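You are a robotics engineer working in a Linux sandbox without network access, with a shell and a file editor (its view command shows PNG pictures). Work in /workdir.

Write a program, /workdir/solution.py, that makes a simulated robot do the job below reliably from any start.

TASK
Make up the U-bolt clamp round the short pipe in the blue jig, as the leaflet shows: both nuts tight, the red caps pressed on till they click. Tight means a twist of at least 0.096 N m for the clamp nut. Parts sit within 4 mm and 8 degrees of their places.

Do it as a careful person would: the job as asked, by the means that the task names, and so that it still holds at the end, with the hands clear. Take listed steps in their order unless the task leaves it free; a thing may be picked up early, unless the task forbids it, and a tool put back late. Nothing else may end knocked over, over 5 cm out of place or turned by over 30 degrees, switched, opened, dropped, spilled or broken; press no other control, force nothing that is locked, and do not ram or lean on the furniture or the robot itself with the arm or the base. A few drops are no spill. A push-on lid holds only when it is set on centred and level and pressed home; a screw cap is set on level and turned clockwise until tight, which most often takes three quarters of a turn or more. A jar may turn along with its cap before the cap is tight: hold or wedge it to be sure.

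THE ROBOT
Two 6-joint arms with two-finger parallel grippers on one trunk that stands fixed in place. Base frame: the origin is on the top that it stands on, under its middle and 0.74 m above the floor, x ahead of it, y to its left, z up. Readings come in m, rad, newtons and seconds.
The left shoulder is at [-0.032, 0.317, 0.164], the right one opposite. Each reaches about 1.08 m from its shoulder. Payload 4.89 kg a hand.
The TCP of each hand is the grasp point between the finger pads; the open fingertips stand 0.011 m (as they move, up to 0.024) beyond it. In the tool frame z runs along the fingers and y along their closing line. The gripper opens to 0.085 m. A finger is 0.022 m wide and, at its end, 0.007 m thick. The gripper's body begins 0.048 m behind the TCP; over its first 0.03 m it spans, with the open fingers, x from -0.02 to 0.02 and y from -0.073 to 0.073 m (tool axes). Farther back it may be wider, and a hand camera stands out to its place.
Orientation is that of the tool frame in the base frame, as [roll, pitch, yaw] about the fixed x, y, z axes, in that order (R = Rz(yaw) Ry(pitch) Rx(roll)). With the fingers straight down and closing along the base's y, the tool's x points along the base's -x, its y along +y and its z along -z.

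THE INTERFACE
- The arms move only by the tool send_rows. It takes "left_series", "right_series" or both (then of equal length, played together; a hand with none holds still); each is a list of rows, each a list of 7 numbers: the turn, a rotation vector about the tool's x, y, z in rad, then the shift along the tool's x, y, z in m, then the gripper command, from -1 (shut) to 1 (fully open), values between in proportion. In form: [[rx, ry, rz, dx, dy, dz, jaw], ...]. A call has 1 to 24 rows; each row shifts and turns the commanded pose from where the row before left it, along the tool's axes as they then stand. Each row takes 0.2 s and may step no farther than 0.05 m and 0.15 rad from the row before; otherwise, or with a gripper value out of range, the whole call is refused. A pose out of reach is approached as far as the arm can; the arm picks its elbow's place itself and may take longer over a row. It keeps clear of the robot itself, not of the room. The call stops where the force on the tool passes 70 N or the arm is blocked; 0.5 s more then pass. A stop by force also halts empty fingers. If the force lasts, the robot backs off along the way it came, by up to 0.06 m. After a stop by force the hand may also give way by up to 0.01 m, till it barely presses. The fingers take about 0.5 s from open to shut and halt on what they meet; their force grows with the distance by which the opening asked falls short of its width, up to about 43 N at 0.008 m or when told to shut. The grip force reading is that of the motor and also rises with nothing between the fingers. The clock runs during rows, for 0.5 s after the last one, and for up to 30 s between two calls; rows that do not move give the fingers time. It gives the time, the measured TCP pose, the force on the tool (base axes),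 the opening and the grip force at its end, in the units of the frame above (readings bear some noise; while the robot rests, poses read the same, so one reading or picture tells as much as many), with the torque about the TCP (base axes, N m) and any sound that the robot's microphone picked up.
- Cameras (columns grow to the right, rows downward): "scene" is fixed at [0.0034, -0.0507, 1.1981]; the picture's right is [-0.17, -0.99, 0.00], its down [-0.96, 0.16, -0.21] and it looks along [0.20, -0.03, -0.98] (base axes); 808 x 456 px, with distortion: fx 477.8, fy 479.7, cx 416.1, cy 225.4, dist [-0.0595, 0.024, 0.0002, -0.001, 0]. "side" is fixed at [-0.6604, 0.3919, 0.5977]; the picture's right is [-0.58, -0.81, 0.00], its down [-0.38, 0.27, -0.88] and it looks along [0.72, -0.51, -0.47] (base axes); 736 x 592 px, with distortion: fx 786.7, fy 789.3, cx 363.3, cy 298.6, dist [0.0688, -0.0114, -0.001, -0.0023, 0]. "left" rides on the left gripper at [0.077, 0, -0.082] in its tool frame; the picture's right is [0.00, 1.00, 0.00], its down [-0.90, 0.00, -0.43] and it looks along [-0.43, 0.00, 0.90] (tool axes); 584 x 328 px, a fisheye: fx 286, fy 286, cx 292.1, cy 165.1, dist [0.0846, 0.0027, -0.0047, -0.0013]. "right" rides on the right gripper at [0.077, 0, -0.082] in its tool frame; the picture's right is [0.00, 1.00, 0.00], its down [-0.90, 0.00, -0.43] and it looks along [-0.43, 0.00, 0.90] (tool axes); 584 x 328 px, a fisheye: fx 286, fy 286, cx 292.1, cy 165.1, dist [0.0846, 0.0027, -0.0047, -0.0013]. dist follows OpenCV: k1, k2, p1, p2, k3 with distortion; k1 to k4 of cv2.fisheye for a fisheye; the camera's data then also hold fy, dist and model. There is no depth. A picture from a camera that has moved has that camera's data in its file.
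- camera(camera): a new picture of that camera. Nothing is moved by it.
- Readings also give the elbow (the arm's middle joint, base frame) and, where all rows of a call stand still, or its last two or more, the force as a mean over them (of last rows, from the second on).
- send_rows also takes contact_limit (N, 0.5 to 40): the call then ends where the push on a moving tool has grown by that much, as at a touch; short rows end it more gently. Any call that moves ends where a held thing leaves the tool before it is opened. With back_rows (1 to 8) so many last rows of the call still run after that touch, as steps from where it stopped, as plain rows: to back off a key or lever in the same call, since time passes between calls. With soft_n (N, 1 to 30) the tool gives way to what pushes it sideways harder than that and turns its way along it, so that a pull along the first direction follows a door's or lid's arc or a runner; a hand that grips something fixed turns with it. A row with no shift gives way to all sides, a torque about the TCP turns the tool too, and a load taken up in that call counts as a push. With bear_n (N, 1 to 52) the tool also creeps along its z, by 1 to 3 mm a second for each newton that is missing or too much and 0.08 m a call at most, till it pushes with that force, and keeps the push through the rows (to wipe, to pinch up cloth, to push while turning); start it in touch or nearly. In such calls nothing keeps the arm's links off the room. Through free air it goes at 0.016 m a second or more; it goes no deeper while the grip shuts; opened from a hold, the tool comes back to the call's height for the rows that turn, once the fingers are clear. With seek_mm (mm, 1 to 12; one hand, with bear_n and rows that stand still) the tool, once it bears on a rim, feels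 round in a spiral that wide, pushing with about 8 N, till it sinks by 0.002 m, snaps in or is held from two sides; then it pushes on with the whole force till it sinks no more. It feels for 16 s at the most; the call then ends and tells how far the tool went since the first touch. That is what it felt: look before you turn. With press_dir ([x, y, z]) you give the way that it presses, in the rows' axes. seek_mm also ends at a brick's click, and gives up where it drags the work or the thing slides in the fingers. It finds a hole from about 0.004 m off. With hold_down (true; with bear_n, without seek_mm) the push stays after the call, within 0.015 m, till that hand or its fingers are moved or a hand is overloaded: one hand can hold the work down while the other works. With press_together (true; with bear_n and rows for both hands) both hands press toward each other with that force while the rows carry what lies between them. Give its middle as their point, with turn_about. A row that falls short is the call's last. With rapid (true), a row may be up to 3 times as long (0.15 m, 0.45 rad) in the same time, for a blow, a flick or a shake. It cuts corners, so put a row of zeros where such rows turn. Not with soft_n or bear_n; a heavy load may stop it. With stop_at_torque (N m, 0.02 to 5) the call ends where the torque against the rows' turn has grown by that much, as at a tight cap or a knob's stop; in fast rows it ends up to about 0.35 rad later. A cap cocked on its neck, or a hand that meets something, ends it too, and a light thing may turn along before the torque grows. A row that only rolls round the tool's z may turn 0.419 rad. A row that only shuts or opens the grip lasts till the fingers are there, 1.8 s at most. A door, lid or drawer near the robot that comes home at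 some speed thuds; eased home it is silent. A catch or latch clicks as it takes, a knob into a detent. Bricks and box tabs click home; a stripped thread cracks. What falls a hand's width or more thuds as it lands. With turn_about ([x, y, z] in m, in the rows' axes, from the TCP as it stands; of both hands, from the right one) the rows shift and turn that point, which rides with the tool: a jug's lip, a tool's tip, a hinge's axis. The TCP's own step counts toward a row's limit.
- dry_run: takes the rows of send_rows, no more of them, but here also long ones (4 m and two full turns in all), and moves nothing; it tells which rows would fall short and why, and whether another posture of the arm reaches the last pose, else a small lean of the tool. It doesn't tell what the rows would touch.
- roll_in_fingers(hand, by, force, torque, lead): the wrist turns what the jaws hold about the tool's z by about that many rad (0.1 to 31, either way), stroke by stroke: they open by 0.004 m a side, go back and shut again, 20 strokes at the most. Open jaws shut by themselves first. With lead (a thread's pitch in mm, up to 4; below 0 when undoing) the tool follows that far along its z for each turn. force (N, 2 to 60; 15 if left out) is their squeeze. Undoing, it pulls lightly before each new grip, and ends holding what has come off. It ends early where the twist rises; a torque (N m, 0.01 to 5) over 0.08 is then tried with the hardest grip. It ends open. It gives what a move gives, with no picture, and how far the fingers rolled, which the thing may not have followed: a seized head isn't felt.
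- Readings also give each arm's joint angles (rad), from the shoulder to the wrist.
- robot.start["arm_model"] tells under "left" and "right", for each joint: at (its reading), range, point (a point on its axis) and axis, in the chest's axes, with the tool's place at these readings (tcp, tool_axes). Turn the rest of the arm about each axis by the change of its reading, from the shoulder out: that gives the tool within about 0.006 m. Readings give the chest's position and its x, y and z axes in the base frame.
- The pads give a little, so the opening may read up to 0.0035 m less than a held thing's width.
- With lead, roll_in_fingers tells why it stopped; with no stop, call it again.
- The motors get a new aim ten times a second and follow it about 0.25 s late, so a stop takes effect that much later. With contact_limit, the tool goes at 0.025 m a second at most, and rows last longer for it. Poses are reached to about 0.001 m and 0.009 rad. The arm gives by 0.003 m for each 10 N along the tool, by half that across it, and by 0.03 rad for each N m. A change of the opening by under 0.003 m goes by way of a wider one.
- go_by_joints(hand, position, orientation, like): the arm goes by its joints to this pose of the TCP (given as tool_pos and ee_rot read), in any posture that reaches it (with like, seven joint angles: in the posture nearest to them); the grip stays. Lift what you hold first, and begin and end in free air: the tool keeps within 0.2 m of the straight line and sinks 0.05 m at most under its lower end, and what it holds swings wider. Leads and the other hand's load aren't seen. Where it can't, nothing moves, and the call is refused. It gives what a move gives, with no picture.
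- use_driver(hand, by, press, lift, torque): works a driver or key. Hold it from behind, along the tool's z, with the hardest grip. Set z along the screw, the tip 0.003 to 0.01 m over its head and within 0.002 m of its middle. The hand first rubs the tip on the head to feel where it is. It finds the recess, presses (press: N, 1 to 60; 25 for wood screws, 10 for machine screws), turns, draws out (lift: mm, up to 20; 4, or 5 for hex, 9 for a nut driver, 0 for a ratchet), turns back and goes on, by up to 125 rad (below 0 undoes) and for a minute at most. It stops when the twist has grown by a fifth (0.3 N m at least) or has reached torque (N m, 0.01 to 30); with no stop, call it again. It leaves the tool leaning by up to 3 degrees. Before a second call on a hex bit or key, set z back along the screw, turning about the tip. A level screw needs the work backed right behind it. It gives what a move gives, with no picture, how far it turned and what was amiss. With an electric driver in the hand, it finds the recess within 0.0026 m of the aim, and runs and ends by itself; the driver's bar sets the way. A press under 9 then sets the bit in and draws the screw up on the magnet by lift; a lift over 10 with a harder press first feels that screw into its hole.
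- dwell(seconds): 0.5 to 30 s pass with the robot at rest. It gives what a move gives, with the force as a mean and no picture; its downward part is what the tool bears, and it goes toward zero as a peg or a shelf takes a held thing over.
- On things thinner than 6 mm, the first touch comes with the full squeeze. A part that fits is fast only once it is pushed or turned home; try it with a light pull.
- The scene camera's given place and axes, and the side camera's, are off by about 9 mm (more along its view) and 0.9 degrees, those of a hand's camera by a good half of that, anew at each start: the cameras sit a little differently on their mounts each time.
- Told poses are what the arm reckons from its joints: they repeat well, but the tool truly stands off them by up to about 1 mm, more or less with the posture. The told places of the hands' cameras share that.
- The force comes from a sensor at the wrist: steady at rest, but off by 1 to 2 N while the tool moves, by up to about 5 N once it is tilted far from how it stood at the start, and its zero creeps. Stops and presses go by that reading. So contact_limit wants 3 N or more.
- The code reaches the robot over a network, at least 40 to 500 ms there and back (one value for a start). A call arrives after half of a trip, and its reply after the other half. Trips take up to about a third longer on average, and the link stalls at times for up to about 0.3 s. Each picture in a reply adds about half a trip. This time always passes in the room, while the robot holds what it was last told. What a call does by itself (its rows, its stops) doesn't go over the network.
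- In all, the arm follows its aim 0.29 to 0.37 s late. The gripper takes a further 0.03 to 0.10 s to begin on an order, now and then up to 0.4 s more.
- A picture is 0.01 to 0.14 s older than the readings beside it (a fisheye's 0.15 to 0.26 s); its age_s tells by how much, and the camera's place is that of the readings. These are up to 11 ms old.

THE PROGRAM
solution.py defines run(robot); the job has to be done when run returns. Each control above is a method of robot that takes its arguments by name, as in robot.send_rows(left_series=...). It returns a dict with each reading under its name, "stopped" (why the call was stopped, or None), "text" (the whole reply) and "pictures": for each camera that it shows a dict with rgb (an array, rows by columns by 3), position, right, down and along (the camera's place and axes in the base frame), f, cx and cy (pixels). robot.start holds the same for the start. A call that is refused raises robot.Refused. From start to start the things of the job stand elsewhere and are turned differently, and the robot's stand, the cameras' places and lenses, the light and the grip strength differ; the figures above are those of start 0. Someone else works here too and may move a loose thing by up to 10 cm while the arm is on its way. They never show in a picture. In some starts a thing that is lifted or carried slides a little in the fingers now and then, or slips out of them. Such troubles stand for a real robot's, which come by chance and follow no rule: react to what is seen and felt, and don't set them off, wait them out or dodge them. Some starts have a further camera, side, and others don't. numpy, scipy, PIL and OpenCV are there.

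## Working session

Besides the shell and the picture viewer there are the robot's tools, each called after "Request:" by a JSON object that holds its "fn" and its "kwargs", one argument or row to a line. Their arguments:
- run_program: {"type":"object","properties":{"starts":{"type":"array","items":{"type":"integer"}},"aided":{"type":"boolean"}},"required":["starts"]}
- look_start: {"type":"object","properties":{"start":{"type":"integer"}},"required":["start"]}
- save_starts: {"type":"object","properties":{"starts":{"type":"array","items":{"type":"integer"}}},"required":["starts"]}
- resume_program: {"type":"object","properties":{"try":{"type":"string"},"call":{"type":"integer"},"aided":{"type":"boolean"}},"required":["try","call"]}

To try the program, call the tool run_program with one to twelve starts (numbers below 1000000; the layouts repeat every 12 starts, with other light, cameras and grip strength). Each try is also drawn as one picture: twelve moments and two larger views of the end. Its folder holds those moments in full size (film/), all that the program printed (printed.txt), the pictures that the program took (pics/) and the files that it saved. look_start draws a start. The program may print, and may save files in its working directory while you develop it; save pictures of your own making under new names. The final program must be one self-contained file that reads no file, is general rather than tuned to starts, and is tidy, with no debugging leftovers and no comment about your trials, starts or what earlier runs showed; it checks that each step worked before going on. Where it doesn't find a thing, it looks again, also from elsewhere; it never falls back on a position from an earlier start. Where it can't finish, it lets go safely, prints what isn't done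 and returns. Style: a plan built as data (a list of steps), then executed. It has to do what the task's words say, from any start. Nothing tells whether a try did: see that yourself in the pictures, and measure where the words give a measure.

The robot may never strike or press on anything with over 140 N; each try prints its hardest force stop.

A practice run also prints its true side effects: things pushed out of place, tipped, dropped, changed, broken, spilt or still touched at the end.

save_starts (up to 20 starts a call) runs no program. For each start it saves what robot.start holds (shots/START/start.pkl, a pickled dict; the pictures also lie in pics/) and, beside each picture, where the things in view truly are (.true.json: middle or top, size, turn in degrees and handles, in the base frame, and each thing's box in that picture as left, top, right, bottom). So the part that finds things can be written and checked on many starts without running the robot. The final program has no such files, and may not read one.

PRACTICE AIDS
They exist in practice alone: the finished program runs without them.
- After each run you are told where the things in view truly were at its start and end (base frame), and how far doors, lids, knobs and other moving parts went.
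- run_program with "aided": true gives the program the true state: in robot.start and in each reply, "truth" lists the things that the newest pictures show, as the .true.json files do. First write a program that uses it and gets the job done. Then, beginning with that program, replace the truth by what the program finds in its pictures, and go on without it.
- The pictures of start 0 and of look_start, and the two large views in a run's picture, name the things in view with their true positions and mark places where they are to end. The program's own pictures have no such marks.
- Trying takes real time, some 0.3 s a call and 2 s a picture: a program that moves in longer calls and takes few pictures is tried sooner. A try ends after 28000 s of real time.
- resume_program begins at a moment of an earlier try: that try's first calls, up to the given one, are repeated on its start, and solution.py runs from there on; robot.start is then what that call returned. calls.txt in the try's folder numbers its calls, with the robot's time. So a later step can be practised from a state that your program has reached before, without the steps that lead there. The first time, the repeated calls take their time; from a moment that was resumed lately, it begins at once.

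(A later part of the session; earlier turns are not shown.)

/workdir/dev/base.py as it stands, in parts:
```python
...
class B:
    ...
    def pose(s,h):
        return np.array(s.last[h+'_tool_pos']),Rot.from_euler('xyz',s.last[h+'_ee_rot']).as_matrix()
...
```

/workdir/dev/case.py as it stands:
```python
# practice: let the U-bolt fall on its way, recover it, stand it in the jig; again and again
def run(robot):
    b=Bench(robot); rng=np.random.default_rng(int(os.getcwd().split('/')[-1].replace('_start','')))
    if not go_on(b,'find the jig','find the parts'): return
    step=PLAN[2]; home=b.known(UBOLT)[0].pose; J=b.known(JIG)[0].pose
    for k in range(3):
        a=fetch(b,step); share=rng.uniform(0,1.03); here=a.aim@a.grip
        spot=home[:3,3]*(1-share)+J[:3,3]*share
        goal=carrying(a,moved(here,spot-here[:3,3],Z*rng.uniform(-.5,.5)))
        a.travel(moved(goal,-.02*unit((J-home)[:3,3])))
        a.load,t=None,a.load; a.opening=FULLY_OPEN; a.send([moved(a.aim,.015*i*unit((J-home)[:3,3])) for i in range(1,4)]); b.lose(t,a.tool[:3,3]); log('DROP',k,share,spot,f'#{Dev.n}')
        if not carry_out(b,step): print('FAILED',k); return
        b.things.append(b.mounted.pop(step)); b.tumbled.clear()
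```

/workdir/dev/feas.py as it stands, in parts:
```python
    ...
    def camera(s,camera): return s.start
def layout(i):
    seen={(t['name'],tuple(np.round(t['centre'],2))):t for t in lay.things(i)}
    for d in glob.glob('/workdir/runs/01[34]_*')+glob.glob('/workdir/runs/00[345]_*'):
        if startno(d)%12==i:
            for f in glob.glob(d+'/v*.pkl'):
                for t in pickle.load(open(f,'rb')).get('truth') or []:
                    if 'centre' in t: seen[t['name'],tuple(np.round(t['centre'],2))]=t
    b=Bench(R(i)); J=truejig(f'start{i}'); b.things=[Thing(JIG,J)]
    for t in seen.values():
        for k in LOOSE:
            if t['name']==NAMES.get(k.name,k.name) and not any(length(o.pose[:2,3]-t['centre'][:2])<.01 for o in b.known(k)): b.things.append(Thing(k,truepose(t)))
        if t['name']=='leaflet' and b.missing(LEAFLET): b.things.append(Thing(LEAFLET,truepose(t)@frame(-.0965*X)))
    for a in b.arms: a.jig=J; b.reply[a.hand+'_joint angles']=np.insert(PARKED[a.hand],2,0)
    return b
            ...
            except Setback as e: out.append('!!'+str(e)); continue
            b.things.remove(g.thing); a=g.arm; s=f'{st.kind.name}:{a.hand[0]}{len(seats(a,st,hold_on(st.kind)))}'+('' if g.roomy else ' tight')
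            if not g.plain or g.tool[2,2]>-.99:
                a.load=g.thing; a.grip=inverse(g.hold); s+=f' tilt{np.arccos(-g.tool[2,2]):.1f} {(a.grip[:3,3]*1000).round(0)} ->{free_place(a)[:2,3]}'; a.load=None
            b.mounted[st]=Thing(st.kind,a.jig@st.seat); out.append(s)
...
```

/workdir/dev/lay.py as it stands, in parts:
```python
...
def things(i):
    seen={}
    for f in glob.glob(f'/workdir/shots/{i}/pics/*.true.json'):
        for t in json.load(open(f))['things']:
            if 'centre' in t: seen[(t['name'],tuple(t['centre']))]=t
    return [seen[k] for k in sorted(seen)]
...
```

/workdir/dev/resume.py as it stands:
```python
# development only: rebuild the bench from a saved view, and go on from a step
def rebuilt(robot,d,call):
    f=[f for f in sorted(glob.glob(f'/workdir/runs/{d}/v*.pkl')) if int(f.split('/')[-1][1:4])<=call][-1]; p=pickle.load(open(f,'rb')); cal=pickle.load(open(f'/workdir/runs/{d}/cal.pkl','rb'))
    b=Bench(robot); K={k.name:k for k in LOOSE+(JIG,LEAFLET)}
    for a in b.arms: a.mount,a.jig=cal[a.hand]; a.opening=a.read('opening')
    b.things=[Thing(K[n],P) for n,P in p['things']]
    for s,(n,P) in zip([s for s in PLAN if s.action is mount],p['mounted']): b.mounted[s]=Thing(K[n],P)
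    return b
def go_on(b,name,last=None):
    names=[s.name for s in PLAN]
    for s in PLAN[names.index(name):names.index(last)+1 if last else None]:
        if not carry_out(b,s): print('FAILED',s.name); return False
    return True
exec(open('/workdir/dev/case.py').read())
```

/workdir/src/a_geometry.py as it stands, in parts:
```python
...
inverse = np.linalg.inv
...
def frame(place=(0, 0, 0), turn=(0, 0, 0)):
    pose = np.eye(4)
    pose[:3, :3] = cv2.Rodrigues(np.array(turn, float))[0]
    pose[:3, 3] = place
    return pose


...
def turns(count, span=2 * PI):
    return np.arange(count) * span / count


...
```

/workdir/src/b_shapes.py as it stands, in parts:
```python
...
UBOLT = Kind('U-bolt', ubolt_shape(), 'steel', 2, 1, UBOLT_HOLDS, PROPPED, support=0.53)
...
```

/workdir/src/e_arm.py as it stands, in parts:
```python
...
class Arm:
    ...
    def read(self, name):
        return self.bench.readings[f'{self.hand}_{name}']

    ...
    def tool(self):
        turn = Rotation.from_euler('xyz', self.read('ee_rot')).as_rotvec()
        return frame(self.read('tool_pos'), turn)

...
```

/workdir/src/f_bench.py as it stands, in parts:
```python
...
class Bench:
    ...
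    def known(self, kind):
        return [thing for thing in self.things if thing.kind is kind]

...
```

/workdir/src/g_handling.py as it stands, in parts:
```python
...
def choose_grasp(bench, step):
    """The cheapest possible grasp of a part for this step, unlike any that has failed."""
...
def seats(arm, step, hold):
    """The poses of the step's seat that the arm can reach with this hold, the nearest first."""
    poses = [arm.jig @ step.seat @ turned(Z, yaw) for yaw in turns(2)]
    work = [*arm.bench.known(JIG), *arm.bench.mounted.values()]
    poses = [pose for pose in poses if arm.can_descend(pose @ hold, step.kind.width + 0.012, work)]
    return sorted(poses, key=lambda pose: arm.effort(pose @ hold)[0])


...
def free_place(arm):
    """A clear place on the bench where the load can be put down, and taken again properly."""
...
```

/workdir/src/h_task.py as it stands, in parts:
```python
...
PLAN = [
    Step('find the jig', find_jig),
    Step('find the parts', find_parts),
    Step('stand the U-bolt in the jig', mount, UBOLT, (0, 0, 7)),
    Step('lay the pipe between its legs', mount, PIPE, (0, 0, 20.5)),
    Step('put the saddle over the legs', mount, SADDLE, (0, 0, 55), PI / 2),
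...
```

Request:
{"fn": "run_program", "kwargs": {
  "starts": [36,37,38,41],
  "aided": true
}}

```text
start 36: the program crashed; ended at 120 s after 50 calls; force stops 0; side effects: none; picture: runs/028_start36/film.png
truly, at the start (base frame, m): u-bolt middle [0.207, 0.146, 0.051], turned -82.0 degrees; short pipe middle [0.296, 0.295, 0.021], turned 52.0 degrees; saddle middle [0.001, 0.165, 0.008], turned 68.0 degrees; clamp washer middle [0.164, -0.155, 0.027], turned -75.0 degrees; clamp washer middle [0.178, -0.209, 0.027], turned -75.0 degrees; clamp nut middle [0.131, -0.323, 0.005], turned 49.0 degrees; red thread cap middle [0.065, -0.266, 0.008], turned 102.0 degrees; clamp nut middle [0.238, 0.049, 0.005], turned -153.0 degrees; red thread cap middle [-0.004, -0.282, 0.008], turned 28.0 degrees; leaflet middle [0.413, -0.057, 0.133], turned -76.0 degrees; rack post middle [0.211, -0.614, 0.128], turned -90.0 degrees; rack post middle [0.211, -0.686, 0.128], turned -90.0 degrees; post holder middle [0.215, -0.65, 0.015], turned -90.0 degrees; black holder middle [0.208, 0.146, 0.026], turned -82.0 degrees
truly, at the end (base frame, m): u-bolt middle [0.207, 0.146, 0.051], turned -82.0 degrees; short pipe middle [0.296, 0.295, 0.021], turned 52.0 degrees; saddle middle [0.001, 0.165, 0.008], turned 68.0 degrees; clamp washer middle [0.164, -0.155, 0.027], turned -75.0 degrees; clamp washer middle [0.178, -0.209, 0.027], turned -75.0 degrees; clamp nut middle [0.131, -0.323, 0.005], turned 49.0 degrees; red thread cap middle [0.065, -0.266, 0.008], turned 102.0 degrees; clamp nut middle [0.238, 0.049, 0.005], turned -153.0 degrees; red thread cap middle [-0.004, -0.282, 0.008], turned 28.0 degrees; black holder middle [0.208, 0.146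, 0.026], turned -82.0 degrees; leaflet middle [0.413, -0.057, 0.133], turned -76.0 degrees; pipe rest middle [0.15, 0.29, 0.01], turned -90.0 degrees; washer board middle [0.171, -0.182, 0.015], turned -75.0 degrees
Traceback (most recent call last):
  File "<string>", line 4, in run
  File "solution.py", line 1872, in go_on
    if not carry_out(b,s): print('FAILED',s.name); return False
           ~~~~~~~~~^^^^^
  File "solution.py", line 1843, in carry_out
    log('STEP',step.name,f'#{Dev.n}'); return _carry(b,step)
                                              ~~~~~~^^^^^^^^
  File "solution.py", line 1775, in carry_out
    step.action(bench, step)
    ~~~~~~~~~~~^^^^^^^^^^^^^
  File "solution.py", line 1579, in find_parts
    absent = [kind.name for kind in LOOSE if kind.hold and bench.missing(kind)]
                                             ^^^^^^^^^
AttributeError: 'Kind' object has no attribute 'hold'. Did you mean: 'holds'?

start 37: the program crashed; ended at 113 s after 47 calls; force stops 0; side effects: none; picture: runs/028_start37/film.png
truly, at the start (base frame, m): u-bolt middle [0.136, 0.124, 0.051], turned -59.0 degrees; short pipe middle [0.292, 0.063, 0.021], turned 50.0 degrees; saddle middle [0.283, 0.229, 0.008], turned 131.0 degrees; clamp washer middle [0.246, -0.287, 0.027], turned -99.0 degrees; clamp washer middle [0.237, -0.342, 0.027], turned -99.0 degrees; clamp nut middle [0.261, -0.067, 0.005], turned 19.0 degrees; red thread cap middle [0.107, -0.029, 0.008], turned -89.0 degrees; clamp nut middle [0.046, -0.244, 0.005], turned 156.0 degrees; red thread cap middle [0.148, -0.006, 0.008], turned -65.0 degrees; leaflet middle [0.463, -0.014, 0.133], turned -87.0 degrees; washer board middle [0.241, -0.314, 0.015], turned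 -99.0 degrees
truly, at the end (base frame, m): u-bolt middle [0.136, 0.124, 0.051], turned -59.0 degrees; short pipe middle [0.292, 0.063, 0.021], turned 50.0 degrees; saddle middle [0.283, 0.229, 0.008], turned 131.0 degrees; clamp washer middle [0.246, -0.287, 0.027], turned -99.0 degrees; clamp washer middle [0.237, -0.342, 0.027], turned -99.0 degrees; clamp nut middle [0.261, -0.067, 0.005], turned 19.0 degrees; red thread cap middle [0.107, -0.029, 0.008], turned -89.0 degrees; clamp nut middle [0.046, -0.244, 0.005], turned 156.0 degrees; red thread cap middle [0.148, -0.006, 0.008], turned -65.0 degrees; leaflet middle [0.463, -0.014, 0.133], turned -87.0 degrees; black holder middle [0.137, 0.125, 0.026], turned -59.0 degrees; pipe rest middle [0.2, 0.24, 0.01], turned -90.0 degrees; washer board middle [0.241, -0.314, 0.015], turned -99.0 degrees
Traceback (most recent call last):
  File "<string>", line 4, in run
  File "solution.py", line 1872, in go_on
    if not carry_out(b,s): print('FAILED',s.name); return False
           ~~~~~~~~~^^^^^
  File "solution.py", line 1843, in carry_out
    log('STEP',step.name,f'#{Dev.n}'); return _carry(b,step)
                                              ~~~~~~^^^^^^^^
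  File "solution.py", line 1775, in carry_out
    step.action(bench, step)
    ~~~~~~~~~~~^^^^^^^^^^^^^
  File "solution.py", line 1579, in find_parts
    absent = [kind.name for kind in LOOSE if kind.hold and bench.missing(kind)]
                                             ^^^^^^^^^
AttributeError: 'Kind' object has no attribute 'hold'. Did you mean: 'holds'?

start 38: the program crashed; ended at 166 s after 61 calls; force stops 0; side effects: none; picture: runs/028_start38/film.png
truly, at the start (base frame, m): u-bolt middle [0.166, 0.09, 0.051], turned -87.0 degrees; short pipe middle [0.084, 0.049, 0.021], turned 2.0 degrees; saddle middle [0.305, 0.145, 0.008], turned -149.0 degrees; clamp washer middle [0.233, -0.263, 0.027], turned -99.0 degrees; clamp washer middle [0.224, -0.319, 0.027], turned -99.0 degrees; clamp nut middle [0.341, -0.142, 0.005], turned -163.0 degrees; red thread cap middle [0.307, -0.322, 0.008], turned -111.0 degrees; clamp nut middle [0.082, -0.113, 0.005], turned 88.0 degrees; red thread cap middle [0.32, -0.387, 0.008], turned 7.0 degrees; leaflet middle [0.484, -0.165, 0.133], turned -94.0 degrees; rack post middle [0.261, -0.664, 0.128], turned -90.0 degrees; rack post middle [0.261, -0.736, 0.128], turned -90.0 degrees; black holder middle [0.167, 0.09, 0.026], turned -87.0 degrees; washer board middle [0.229, -0.291, 0.015], turned -99.0 degrees
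truly, at the end (base frame, m): u-bolt middle [0.166, 0.09, 0.051], turned -87.0 degrees; short pipe middle [0.084, 0.049, 0.021], turned 2.0 degrees; saddle middle [0.305, 0.145, 0.008], turned -149.0 degrees; clamp washer middle [0.233, -0.263, 0.027], turned -99.0 degrees; clamp washer middle [0.224, -0.319, 0.027], turned -99.0 degrees; clamp nut middle [0.341, -0.142, 0.005], turned -163.0 degrees; red thread cap middle [0.307, -0.322, 0.008], turned -111.0 degrees; clamp nut middle [0.082, -0.113, 0.005], turned 88.0 degrees; red thread cap middle [0.32, -0.387, 0.008], turned 7.0 degrees; pipe rest middle [0.2, 0.24, 0.01], turned -90.0 degrees; black holder middle [0.167, 0.09, 0.026], turned -87.0 degrees
Traceback (most recent call last):
  File "<string>", line 4, in run
  File "solution.py", line 1872, in go_on
    if not carry_out(b,s): print('FAILED',s.name); return False
           ~~~~~~~~~^^^^^
  File "solution.py", line 1843, in carry_out
    log('STEP',step.name,f'#{Dev.n}'); return _carry(b,step)
                                              ~~~~~~^^^^^^^^
  File "solution.py", line 1775, in carry_out
    step.action(bench, step)
    ~~~~~~~~~~~^^^^^^^^^^^^^
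  File "solution.py", line 1579, in find_parts
    absent = [kind.name for kind in LOOSE if kind.hold and bench.missing(kind)]
                                             ^^^^^^^^^
AttributeError: 'Kind' object has no attribute 'hold'. Did you mean: 'holds'?

start 41: the program crashed; ended at 137 s after 53 calls; force stops 0; side effects: none; picture: runs/028_start41/film.png
truly, at the start (base frame, m): u-bolt middle [0.25, 0.151, 0.051], turned -76.0 degrees; short pipe middle [0.027, 0.094, 0.021], turned 95.0 degrees; saddle middle [0.375, 0.29, 0.008], turned 120.0 degrees; clamp washer middle [0.233, -0.261, 0.027], turned -93.0 degrees; clamp washer middle [0.23, -0.317, 0.027], turned -93.0 degrees; clamp nut middle [0.4, -0.342, 0.005], turned -5.0 degrees; red thread cap middle [0.194, -0.17, 0.008], turned -46.0 degrees; clamp nut middle [0.067, -0.058, 0.005], turned 100.0 degrees; red thread cap middle [0.041, -0.264, 0.008], turned 8.0 degrees; leaflet middle [0.457, -0.029, 0.133], turned -93.0 degrees; rack post middle [0.261, -0.614, 0.128], turned -90.0 degrees; rack post middle [0.261, -0.686, 0.128], turned -90.0 degrees; washer board middle [0.232, -0.289, 0.015], turned -93.0 degrees; post holder middle [0.265, -0.65, 0.015], turned -90.0 degrees; black holder middle [0.25, 0.151, 0.026], turned -76.0 degrees
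truly, at the end (base frame, m): u-bolt middle [0.25, 0.151, 0.051], turned -76.0 degrees; short pipe middle [0.027, 0.094, 0.021], turned 95.0 degrees; saddle middle [0.375, 0.29, 0.008], turned 120.0 degrees; clamp washer middle [0.233, -0.261, 0.027], turned -93.0 degrees; clamp washer middle [0.23, -0.317, 0.027], turned -93.0 degrees; clamp nut middle [0.4, -0.342, 0.005], turned -5.0 degrees; red thread cap middle [0.194, -0.17, 0.008], turned -46.0 degrees; clamp nut middle [0.067, -0.058, 0.005], turned 100.0 degrees; red thread cap middle [0.041, -0.264, 0.008], turned 8.0 degrees; washer board middle [0.232, -0.289, 0.015], turned -93.0 degrees; rack post middle [0.261, -0.614, 0.128], turned -90.0 degrees; leaflet middle [0.457, -0.029, 0.133], turned -93.0 degrees; rack post middle [0.261, -0.686, 0.128], turned -90.0 degrees; post holder middle [0.265, -0.65, 0.015], turned -90.0 degrees; yellow sign middle [0.151, -0.69, 0.03], turned -90.0 degrees; bin rail middle [0.115, -0.69, 0.033], turned -90.0 degrees
Traceback (most recent call last):
  File "<string>", line 4, in run
  File "solution.py", line 1872, in go_on
    if not carry_out(b,s): print('FAILED',s.name); return False
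           ~~~~~~~~~^^^^^
  File "solution.py", line 1843, in carry_out
    log('STEP',step.name,f'#{Dev.n}'); return _carry(b,step)
                                              ~~~~~~^^^^^^^^
  File "solution.py", line 1775, in carry_out
    step.action(bench, step)
    ~~~~~~~~~~~^^^^^^^^^^^^^
  File "solution.py", line 1579, in find_parts
    absent = [kind.name for kind in LOOSE if kind.hold and bench.missing(kind)]
                                             ^^^^^^^^^
AttributeError: 'Kind' object has no attribute 'hold'. Did you mean: 'holds'?
```

```bash
cd /workdir; sed -i 's/if kind.hold and/if kind.holds and/' src/h_task.py; grep -n "\.hold\b\|hold_on\|\.reply\|\.ready\|\.plain\|CARRY_HEIGHT\|[^.]underside(" src/*.py dev/harness.py dev/resume.py; cat > dev/lint.py <<'E'
import ast,builtins,glob,collections
src=''.join(open(f).read() for f in sorted(glob.glob('/workdir/src/*.py'))); t=ast.parse(src)
st=collections.Counter(); ld=collections.Counter()
for n in ast.walk(t):
    if isinstance(n,ast.Name): (ld if isinstance(n.ctx,ast.Load) else st)[n.id]+=1
    elif isinstance(n,(ast.FunctionDef,ast.ClassDef)): st[n.name]+=1
    elif isinstance(n,ast.arg): st[n.arg]+=1
    elif isinstance(n,ast.alias): st[n.asname or n.name]+=1
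at={n.attr for n in ast.walk(t) if isinstance(n,ast.Attribute) and isinstance(n.ctx,ast.Load)}
print('undefined',[k for k in ld if k not in st and not hasattr(builtins,k)]); print('unused',[k for k in st if k not in ld and k not in at])
for f in ast.walk(t):
    if isinstance(f,ast.FunctionDef):
        s={n.id for n in ast.walk(f) if isinstance(n,ast.Name) and isinstance(n.ctx,ast.Store)}; l={n.id for n in ast.walk(f) if isinstance(n,ast.Name) and isinstance(n.ctx,ast.Load)}
        if s-l-{'_'}: print('unused local',f.name,s-l-{'_'})
import symtable
top=symtable.symtable(src,'s','exec'); G={s.get_name() for s in top.get_symbols() if s.is_assigned() or s.is_imported()}
def walk(tb):
    for s in tb.get_symbols():
        if s.is_global() and s.get_name() not in G and not hasattr(builtins,s.get_name()): print('undefined global',tb.get_name(),s.get_name())
    for c in tb.get_children(): walk(c)
walk(top); print('long',[i+1 for i,l in enumerate(src.split('\n')) if len(l)>100])
E
python dev/lint.py; sed -i 's/b.reply/b.readings/; s/hold_on(st.kind)/st.kind.holds[0].tool()/; s/g.plain/g.final/; s/inverse(g.hold)/inverse(g.local)/; s/^def layout/Arm.may_descend=lambda *a:True\ndef layout/' dev/feas.py; OMP_NUM_THREADS=1 python dev/feas.py 0 6; cat > /tmp/a.py <<'E'
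exec(open('/workdir/dev/feas.py').read().split("if __name__")[0])
for i in (0,3,1):
  for yaw in turns(4):
    b=layout(i); u=b.known(UBOLT)[0]; t0=time.time(); u.pose=frame((u.pose[:3,3]+b.middle)*(.5,.5,0)+.09*X,Z*yaw)@UBOLT.at_rest
    try:
        g=choose_grasp(b,PLAN[2]); a=g.arm; b.things.remove(u); a.load=u; a.grip=inverse(g.local)
        print(i,round(yaw,1),a.hand,g.hold.point,g.final,g.roomy,g.tool[:3,2],g.tool[:3,0],len(seats(a,PLAN[2],g.local)),None if g.final else free_place(a)[:3,2:].T.ravel(),f'{time.time()-t0:.1f}s')
    except Setback as e: print(i,yaw,e)
E
OMP_NUM_THREADS=1 python /tmp/a.py
```

```text
src/b_shapes.py:231:    def underside(self, pose):
src/g_handling.py:26:        return self.hold.span * MM
src/g_handling.py:147:    kind, held = arm.load.kind, np.array(arm.grasp.hold.point) * MM
dev/harness.py:55:    log('GRASP',g.thing.kind.name,g.arm.hand,g.thing.kind.holds.index(g.hold) if g.hold is g.thing.kind.holds[0] else g.hold.point,'plain' if g.final else 'relay','roomy' if g.roomy else 'tight',(g.tool[:3,3]*1000).round(0),g.tool[:3,2].round(2)); return _pick(g)
undefined ['refusal', 'setback']
unused ['_']
undefined global top self
long [380, 536, 544, 981, 1068, 1160, 1195, 1220, 1225, 1386, 1466, 1506, 1551]
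0 0.0 left (0, -28, 70) False True [ 0. -0. -1.] [1. 0. 0.] 0 [-0.866  0.5    0.     0.284 -0.33   0.006] 0.6s
0 1.6 left (0, 28, 70) False True [ 0. -0. -1.] [0. 1. 0.] 0 [-0.866  0.5    0.     0.284 -0.33   0.006] 0.4s
0 3.141592653589793 neither hand can get at the U-bolt
0 4.71238898038469 neither hand can get at the U-bolt
3 0.0 left (0, -28, 70) False True [ 0. -0. -1.] [1. 0. 0.] 0 [-1.     0.     0.     0.313 -0.267  0.006] 0.2s
3 1.6 left (0, 0, 76) True True [ 0.     0.707 -0.707] [0.    0.707 0.707] 1 None 0.1s
3 3.1 left (0, 0, 6) False True [-0. -0. -1.] [-0. -1.  0.] 0 [-1.     0.     0.     0.313 -0.267  0.006] 0.2s
3 4.7 left (0, -28, 44) False True [-0.  0. -1.] [-0. -1.  0.] 0 [-1.     0.     0.     0.313 -0.267  0.006] 0.2s
1 0.0 right (0, 28, 70) False True [ 0. -0. -1.] [1. 0. 0.] 0 [ 0.866 -0.5    0.     0.341 -0.305  0.006] 0.2s
1 1.6 left (0, -28, 44) False True [ 0. -0. -1.] [0. 1. 0.] 0 [-1.     0.     0.     0.388 -0.317  0.006] 0.2s
1 3.1 left (0, 28, 44) False True [ 0.  0. -1.] [-1.  0.  0.] 0 [-1.     0.     0.     0.388 -0.317  0.006] 0.2s
1 4.7 left (0, -28, 44) False True [-0.  0. -1.] [-0. -1.  0.] 0 [-1.     0.     0.     0.388 -0.317  0.006] 0.2sTraceback (most recent call last):
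  File "/workdir/dev/feas.py", line 30, in <module>
    a.load=g.thing; a.grip=inverse(g.local); s+=f' tilt{np.arccos(-g.tool[2,2]):.1f} {(a.grip[:3,3]*1000).round(0)} ->{free_place(a)[:2,3]}'; a.load=None
                                                                                                                       ~~~~~~~~~~^^^
  File "/workdir/src/g_handling.py", line 190, in free_place
    raise Setback(f'there is no free place for the {kind.name}')
Setback: there is no free place for the U-bolt
```

```bash
cd /workdir && ls && wc -l src/*.py && cat src/a_geometry.py src/b_shapes.py
```

```text
build.py
dev
lst.py
old
pics
runs
shots
solution.py
src
start0
  121 src/a_geometry.py
  313 src/b_shapes.py
  270 src/c_vision.py
  227 src/d_motion.py
  194 src/e_arm.py
  193 src/f_bench.py
  219 src/g_handling.py
  252 src/h_task.py
 1789 total
"""Make up a U-bolt clamp round a short pipe in a jig, with two arms and their hand cameras.

Parts are found by fitting their edges to the pictures, moves are planned against a
model of the arms and the bench, and the job itself is the list of steps in PLAN.
Poses are 4 x 4 matrices. Lengths are in metres, but the parts are drawn in millimetres.
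"""
import functools
import itertools
from dataclasses import dataclass, replace

import cv2
import numpy as np
from numpy.lib.stride_tricks import sliding_window_view
from scipy.optimize import least_squares
from scipy.spatial import ConvexHull
from scipy.spatial.transform import Rotation

MM = 0.001
PI = np.pi
X, Y, Z = np.eye(3)
inverse = np.linalg.inv


class Setback(Exception):
    """An action did not work out; the step may be tried again."""


# ---------------------------------------------------------------- geometry

def frame(place=(0, 0, 0), turn=(0, 0, 0)):
    pose = np.eye(4)
    pose[:3, :3] = cv2.Rodrigues(np.array(turn, float))[0]
    pose[:3, 3] = place
    return pose


def turned(axis, angle):
    return frame(turn=axis * angle)


def turns(count, span=2 * PI):
    return np.arange(count) * span / count


def moved(pose, shift=(0, 0, 0), turn=(0, 0, 0)):
    """The pose shifted, and turned about its own origin, in the outer frame's axes."""
    result = frame(turn=turn) @ pose
    result[:3, 3] = pose[:3, 3] + shift
    return result


def at_height(pose, height):
    return moved(pose, (height - pose[2, 3]) * Z)


def carry(pose, points):
    if pose.ndim > 2:
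        return points @ pose[:, :3, :3].transpose(0, 2, 1) + pose[:, None, :3, 3]
    return np.asarray(points) @ pose[:3, :3].T + pose[:3, 3]


def length(vectors):
    return np.sqrt(np.einsum('...i,...i', vectors, vectors))


def unit(vectors):
    return vectors / (length(vectors)[..., None] + 1e-12)


def difference(start, end):
    """The shift and the rotation vector that lead from one pose to another."""
    turn = Rotation.from_matrix(end[:3, :3] @ start[:3, :3].T).as_rotvec()
    return end[:3, 3] - start[:3, 3], turn


def straight(start, end, step=0.03, twist=0.14):
    """Evenly spaced poses along a straight line, without the first."""
    shift, turn = difference(start, end)
    count = int(max(length(shift) / step, length(turn) / twist)) + 1
    return [moved(start, shift * k / count, turn * k / count) for k in range(1, count + 1)]


def segment_distance(points, starts, ends):
    """Distances from points (..., n, 3) to segments (..., m, 3), as (..., n, m)."""
    along = (ends - starts)[..., None, :, :]
    offset = points[..., :, None, :] - starts[..., None, :, :]
    share = np.einsum('...i,...i', offset, along) / (length(along) ** 2 + 1e-12)
    return length(offset - np.clip(share, 0, 1)[..., None] * along)


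def hull(points):
    """The faces of a convex solid, as rows (normal, offset) that are negative inside."""
    return np.unique(ConvexHull(points).equations.round(7), axis=0)


def beyond(direction, offset):
    """The solid that fills all space from this offset on, in this direction."""
    return np.append(-direction, offset)[None]


def corners(xs, ys, zs):
    return np.array(list(itertools.product(xs, ys, zs)), float)


def solid_distances(points, solids):
    """A lower bound on the distance from each point to each solid."""
    return np.stack([(points @ faces[:, :3].T + faces[:, 3]).max(-1) for faces in solids], -1)


def screened(points, eye, solids, inset=0.3 * MM):
    """Which points have a solid between them and the eye."""
    hidden = np.zeros(len(points), bool)
    for faces in solids:
        depth = points @ faces[:, :3].T + faces[:, 3] + inset
        rate = (eye - points) @ faces[:, :3].T + 1e-12
        enter = np.where(rate < 0, -depth / rate, 0).max(1).clip(0)
        leave = np.where(rate > 0, -depth / rate, 1).min(1).clip(None, 1)
        hidden |= enter < leave
    return hidden


# ---------------------------------------------------------------- the things

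class Shape:
    """What a thing looks like: its edges, its round bars and the solids that it fills.

    Of a dull thing, only the edges that lie on its silhouette can be seen.
    """

    def __init__(self, dull=False):
        self.dull = dull
        self.edges = np.zeros((0, 6))
        self.bars = np.zeros((0, 7))
        self.vertices = self.cores = np.zeros((0, 3))
        self.solids = []

    def line(self, start, end, spacing=4):
        self.edges = np.vstack([self.edges, self.spaced(start, end, spacing)])
        return self

    @staticmethod
    def spaced(start, end, spacing):
        run = np.subtract(end, start, dtype=float)
        count = max(2, round(length(run) / spacing))
        points = start + run * np.linspace(0, 1, count + 2)[1:-1, None]
        return np.hstack([points * MM, np.tile(unit(run), (count, 1))])

    def loop(self, points, spacing=4):
        for start, end in zip(points, np.roll(points, 1, axis=0)):
            self.line(start, end, spacing)
        return self

    def rectangle(self, xs, ys, z, spacing=4):
        return self.loop(corners(xs, ys, [z])[[0, 1, 3, 2]], spacing)

    def ring(self, centre, radius, axis=Z, count=20):
        points = circle(centre, radius, axis, count)
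        tangents = unit(np.cross(axis, points - centre))
        self.edges = np.vstack([self.edges, np.hstack([points * MM, tangents])])
        return self

    def solid(self, points):
        self.vertices = np.vstack([self.vertices, points * MM])
        inner = [share * points + (1 - share) * points.mean(0) for share in (0.4, 0.8)]
        self.cores = np.vstack([self.cores, np.vstack(inner) * MM])
        self.solids.append(hull(points * MM))
        return self

    def box(self, xs, ys, zs):
        return self.solid(corners(xs, ys, zs))

    def rod(self, start, end, radius, sides=12):
        axis = unit(np.subtract(end, start, dtype=float))
        return self.solid(np.vstack([circle(at, radius, axis, sides) for at in (start, end)]))

    def bar(self, start, end, radius, spacing=4):
        spine = self.spaced(start, end, spacing)
        for side in (-1, 1):
            self.bars = np.vstack([self.bars, np.insert(spine, 6, side * radius * MM, axis=1)])
        return self.rod(start, end, radius)

    def solids_at(self, pose):
        return [faces @ inverse(pose) for faces in self.solids]

    def outline(self, eye):
        """Points and directions of the edges that show from the eye (in the shape's frame)."""
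        spine, axis, radius = self.bars[:, :3], self.bars[:, 3:6], self.bars[:, 6:]
        across = np.cross(axis, eye - spine)
        lean = (radius / length(across)[:, None]).clip(-1, 1)
        rim = np.sqrt(1 - lean ** 2) * unit(across) + lean * np.cross(unit(across), axis)
        edges = np.vstack([self.edges, np.hstack([spine + radius * rim, axis])])
        edges = edges[~screened(edges[:, :3], eye, self.solids)]
        if self.dull:
            edges = edges[~screened(edges[:, :3], 2 * edges[:, :3] - eye, self.solids, 0.1 * MM)]
        return edges[:, :3], edges[:, 3:]


def circle(centre, radius, axis=Z, count=12):
    first = Y if abs(axis[0]) > 0.9 else unit(X - axis[0] * axis)
    angles = np.arange(count)[:, None] * 2 * PI / count
    return centre + radius * (np.cos(angles) * first + np.sin(angles) * np.cross(axis, first))


def jig_shape():
    shape = Shape().box((-42, 42), (-56, 56), (0, 8)).box((-12, 12), (-78, 78), (0, 4))
    for s in (-1, 1):
        shape.line((42 * s, -56, 8), (42 * s, 56, 8)).line((-12, 78 * s, 4), (12, 78 * s, 4))
        shape.line((-14, 46 * s, 58), (14, 46 * s, 58), 3).ring((0, 68 * s, 8), 5, count=12)
        shape.line((36 * s, -12, 20.5), (36 * s, 12, 20.5))
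        shape.box((-14, 14), (23.3 * s, 46 * s), (8, 58)).box((8 * s, 36 * s), (-12, 12), (8, 20.5))
        for r in (-1, 1):
            shape.line((12 * r, 56 * s, 8), (42 * r, 56 * s, 8))
            shape.line((12 * r, 56 * s, 4), (12 * r, 78 * s, 4))
            shape.line((14 * r, 23.3 * s, 58), (14 * r, 46 * s, 58), 3)
            shape.line((8 * s, 12 * r, 20.5), (36 * s, 12 * r, 20.5))
    return shape


def leaflet_shape():
    shape = Shape().line((0, -210, 2), (0, 210, 2), 10)
    for y in (-210, 210):
        shape.line((0, y, 2), (46, y, 68), 4)
    return shape.solid(np.vstack([corners((0, 193), (-210, 210), [0]),
                                  corners((183, 193), (-210, 210), [265])]))


def holder_shape():
    shape = Shape(dull=True).box((-35, 35), (-60, 60), (0, 6))
    shape.rectangle((-35, 35), (-60, 60), 0).rectangle((-35, 35), (-60, 60), 6)
    return shape.box((-14, 14), (22, 46), (6, 51)).box((-14, 14), (-46, -22), (6, 51))


def board_shape():
    shape = Shape().rectangle((-30, 30), (-58, 58), 15).box((-30, 30), (-58, 58), (0, 15))
    shape.rectangle((-30, 30), (-58, 58), 0)
    return shape.rod((0, -28, 15), (0, -28, 26), 9).rod((0, 28, 15), (0, 28, 26), 9)


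def rest_shape():
    shape = Shape(dull=True).box((-22, 22), (-30, 30), (0, 10)).rectangle((-22, 22), (-30, 30), 0)
    for ys in ((-30, -18), (18, 30)):
        shape.box((-22, 22), ys, (10, 20)).rectangle((-22, 22), ys, 20)
    return shape.rectangle((-22, 22), (-18, 18), 10)


def ubolt_shape():
    shape = Shape()
    bend = [(0, 28 * np.cos(a), 34 - 28 * np.sin(a)) for a in np.linspace(0, PI, 9)]
    for start, end in zip(bend, bend[1:]):
        shape.bar(start, end, 6, 5)
    for y in (-28, 28):
        shape.bar((0, y, 34), (0, y, 88), 6).ring((0, y, 89), 5.3)
    return shape


def stud_tips_shape():
    shape = Shape()
    for y in (-28, 28):
        shape.bar((0, y, 78), (0, y, 88), 6, 1.5).ring((0, y, 89), 5.3)
    return shape


def pipe_shape():
    shape = Shape().bar((-42, 0, 21), (42, 0, 21), 21, 3)
    for x, radius in itertools.product((-42, 42), (18, 21)):
        shape.ring((x, 0, 21), radius, X, 20)
    return shape


def saddle_shape():
    shape = Shape().rectangle((-42, 42), (-13, 13), 17)
    shape.box((-42, 42), (-13, 13), (8.5, 16.5)).box((-20, 20), (-13, 13), (0, 8.5))
    return shape.ring((-28, 0, 17), 6.7).ring((28, 0, 17), 6.7)


def washer_shape():
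    shape = Shape().ring((0, 0, 3.1), 12.1, count=28).ring((0, 0, 3.1), 6.5)
    return shape.rod((0, 0, 0), (0, 0, 2.5), 12)


def nut_shape():
    shape = Shape().ring((0, 0, 11.8), 6.1).rod((0, 0, 0), (0, 0, 10.2), 10.75, 6)
    for z in (1.3, 10.6):
        shape.loop(circle((0, 0, z), 10.75, count=6), 2.7)
    return shape


def cap_shape():
    shape = Shape().bar((0, 0, 0), (0, 0, 14.4), 7.8, 3)
    return shape.ring((0, 0, 14.4), 7.5).ring((0, 0, 0.5), 7.8)


def tinted(colour, red, green, blue):
    """Whether a patch has this colour, given its channels as multiples of the bench top's."""
    return {'red': red > 1.5 * green,
            'yellow': green > 1.1 * blue and red < 1.25 * green,
            'wood': green > 1.2 * blue and red > 1.17 * green,
            'blue': blue > 1.3 * red,
            'black': green < 0.5,
            'grey': 0.33 < green < 1,
            'white': min(red, green, blue) > 1.05,
            'steel': green > 0.5 and max(red, green, blue) < 1.25 * min(red, green, blue)}[colour]


@dataclass
class Hold:
    """Where a thing is gripped, in mm: the point between the pads, the thing's span there, and
    how far past the point the fingertips go. Unless turned, they come down z and close along y.
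    """
    point: tuple
    span: float
    depth: float
    turn: tuple = (0, 0, 0)

    def tool(self, tilt=0.0, aside=0.0):
        """The tool's pose in the thing's frame."""
        reach = self.depth * MM - fingertip(self.span * MM)
        return (frame(np.array(self.point) * MM, self.turn) @ DOWN @ turned(Y, tilt)
                @ frame((aside, 0, reach)))


@dataclass(eq=False)
class Kind:
    """A kind of thing, which looks the same after a turn of 1/folds about z.

    It is mounted by the first of its holds; the others only serve to move it to a better place.
    tumbles are the turns (about y, after one about z) with which it may lie after a fall.
    support is the share of its edges that a picture must show for it to count as found.
    """
    name: str
    shape: Shape
    colour: str
    folds: int
    count: int = 1
    holds: tuple = ()
    tumbles: tuple = ()
    carries: tuple = ()
    support: float = 0.6

    @property
    def width(self):
        return self.holds[0].span * MM

    @property
    def radius(self):
        return length(self.shape.vertices[:, :2]).max()

    @property
    def large(self):
        return self.radius > 0.03

    def underside(self, pose):
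        return carry(pose, self.shape.vertices)[:, 2].min()

    def resting(self, pitch=0.0, roll=0.0):
        """The pose in which it rests over the origin after such a tumble."""
        pose = turned(Y, pitch) @ turned(Z, roll)
        sway = carry(pose, self.shape.vertices).mean(0) - self.shape.vertices.mean(0)
        return moved(pose, -np.append(sway[:2], self.underside(pose)))

    def at_rest(self):
        """The pose in which it is put down on the bench; a U-bolt cannot stand there."""
        return self.resting(-PI / 2 * (self is UBOLT))

    def lies(self, pitch=0.0, roll=0.0):
        """That pose, turned to all sides."""
        span, pose = 2 * PI / (1 if pitch % PI else self.folds), self.resting(pitch, roll)
        yaws = turns(int(span * self.radius / 0.004) or 1, span) - span / 2
        return [turned(Z, yaw) @ pose for yaw in yaws if self is not LEAFLET or abs(yaw) < 0.6]


ROUND, TOPPLED = 12, ((PI / 2, 0),)
PROPPED = TOPPLED + ((1.15, 0), (2, 0), (0.7, 0), (PI / 2, 0.55), (PI / 2, -0.55))
UBOLT_HOLDS = (Hold((0, 0, 76), 68, 12), Hold((0, 0, 42), 68, 5, PI / 2 * Y),
               Hold((0, 0, 6), 12, 5, unit(X + Y + Z) * 2 * PI / 3),
               *(Hold((0, y, z), 12, 5, PI / 2 * Y) for y in (-28, 28) for z in (44, 70)))
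NUT_HOLDS = Hold((0, 0, 5), 19, 3), Hold((0, 0, 5), 20.5, 3, PI / 6 * Z)
UBOLT = Kind('U-bolt', ubolt_shape(), 'steel', 2, 1, UBOLT_HOLDS, PROPPED, support=0.53)
PIPE = Kind('pipe', pipe_shape(), 'steel', 2, 1, (Hold((-29, 0, 21), 42, 9),), TOPPLED, support=0.47)
SADDLE = Kind('saddle', saddle_shape(), 'yellow', 2, 1, (Hold((0, 0, 12.5), 26, 3.5),))
WASHER = Kind('washer', washer_shape(), 'steel', ROUND, 2, (Hold((0, 0, 1.25), 24, 3.75),))
NUT = Kind('nut', nut_shape(), 'steel', 6, 2, NUT_HOLDS, support=0.53)
CAP = Kind('cap', cap_shape(), 'red', ROUND, 2, (Hold((0, 0, 8), 16, 4.5),), TOPPLED)
JIG = Kind('jig', jig_shape(), 'blue', 2, carries=((UBOLT, (0, 0, 0.007)),))
LEAFLET = Kind('leaflet', leaflet_shape(), 'white', 1)
PIPE_REST = Kind('pipe rest', rest_shape(), 'wood', 2)
HOLDER = Kind('holder', holder_shape(), 'black', 2, carries=((UBOLT, (0, 0, 0.007)),))
BOARD = Kind('washer board', board_shape(), 'grey', 2,
             carries=((WASHER, (0, -0.028, 0.026)), (WASHER, (0, 0.028, 0.026))))
LOOSE = (BOARD, WASHER, HOLDER, UBOLT, PIPE_REST, SADDLE, CAP, NUT, PIPE)
STUD_TIPS = stud_tips_shape()


@dataclass(eq=False)
class Thing:
    kind: Kind
    pose: np.ndarray
    support: float = 1.0

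    @property
    def solids(self):
        return self.kind.shape.solids_at(self.pose)

    @property
    def centre(self):
        return carry(self.pose, self.kind.shape.vertices.mean(0))

    @property
    def upright(self):
        return self.pose[2, 2] > 0.9

    @property
    def fallen(self):
        return self.kind is UBOLT and not self.upright

    @property
    def loads(self):
        """The parts that this stand is made for, each in its place."""
        return [Thing(kind, self.pose @ frame(place)) for kind, place in self.kind.carries]

    def bears(self, thing):
        return any(load.kind is thing.kind and length(load.centre - thing.centre) < 0.015
                   for load in self.loads)


def clash(one, other):
    """Whether two things would stand in each other."""
    def enters(a, b):
        return solid_distances(carry(a.pose, a.kind.shape.cores), b.solids).min() < -leeway

    leeway = 0.004 * (UBOLT in (one.kind, other.kind))
    related = one.bears(other) or other.bears(one)
    return not related and (enters(one, other) or enters(other, one))
```

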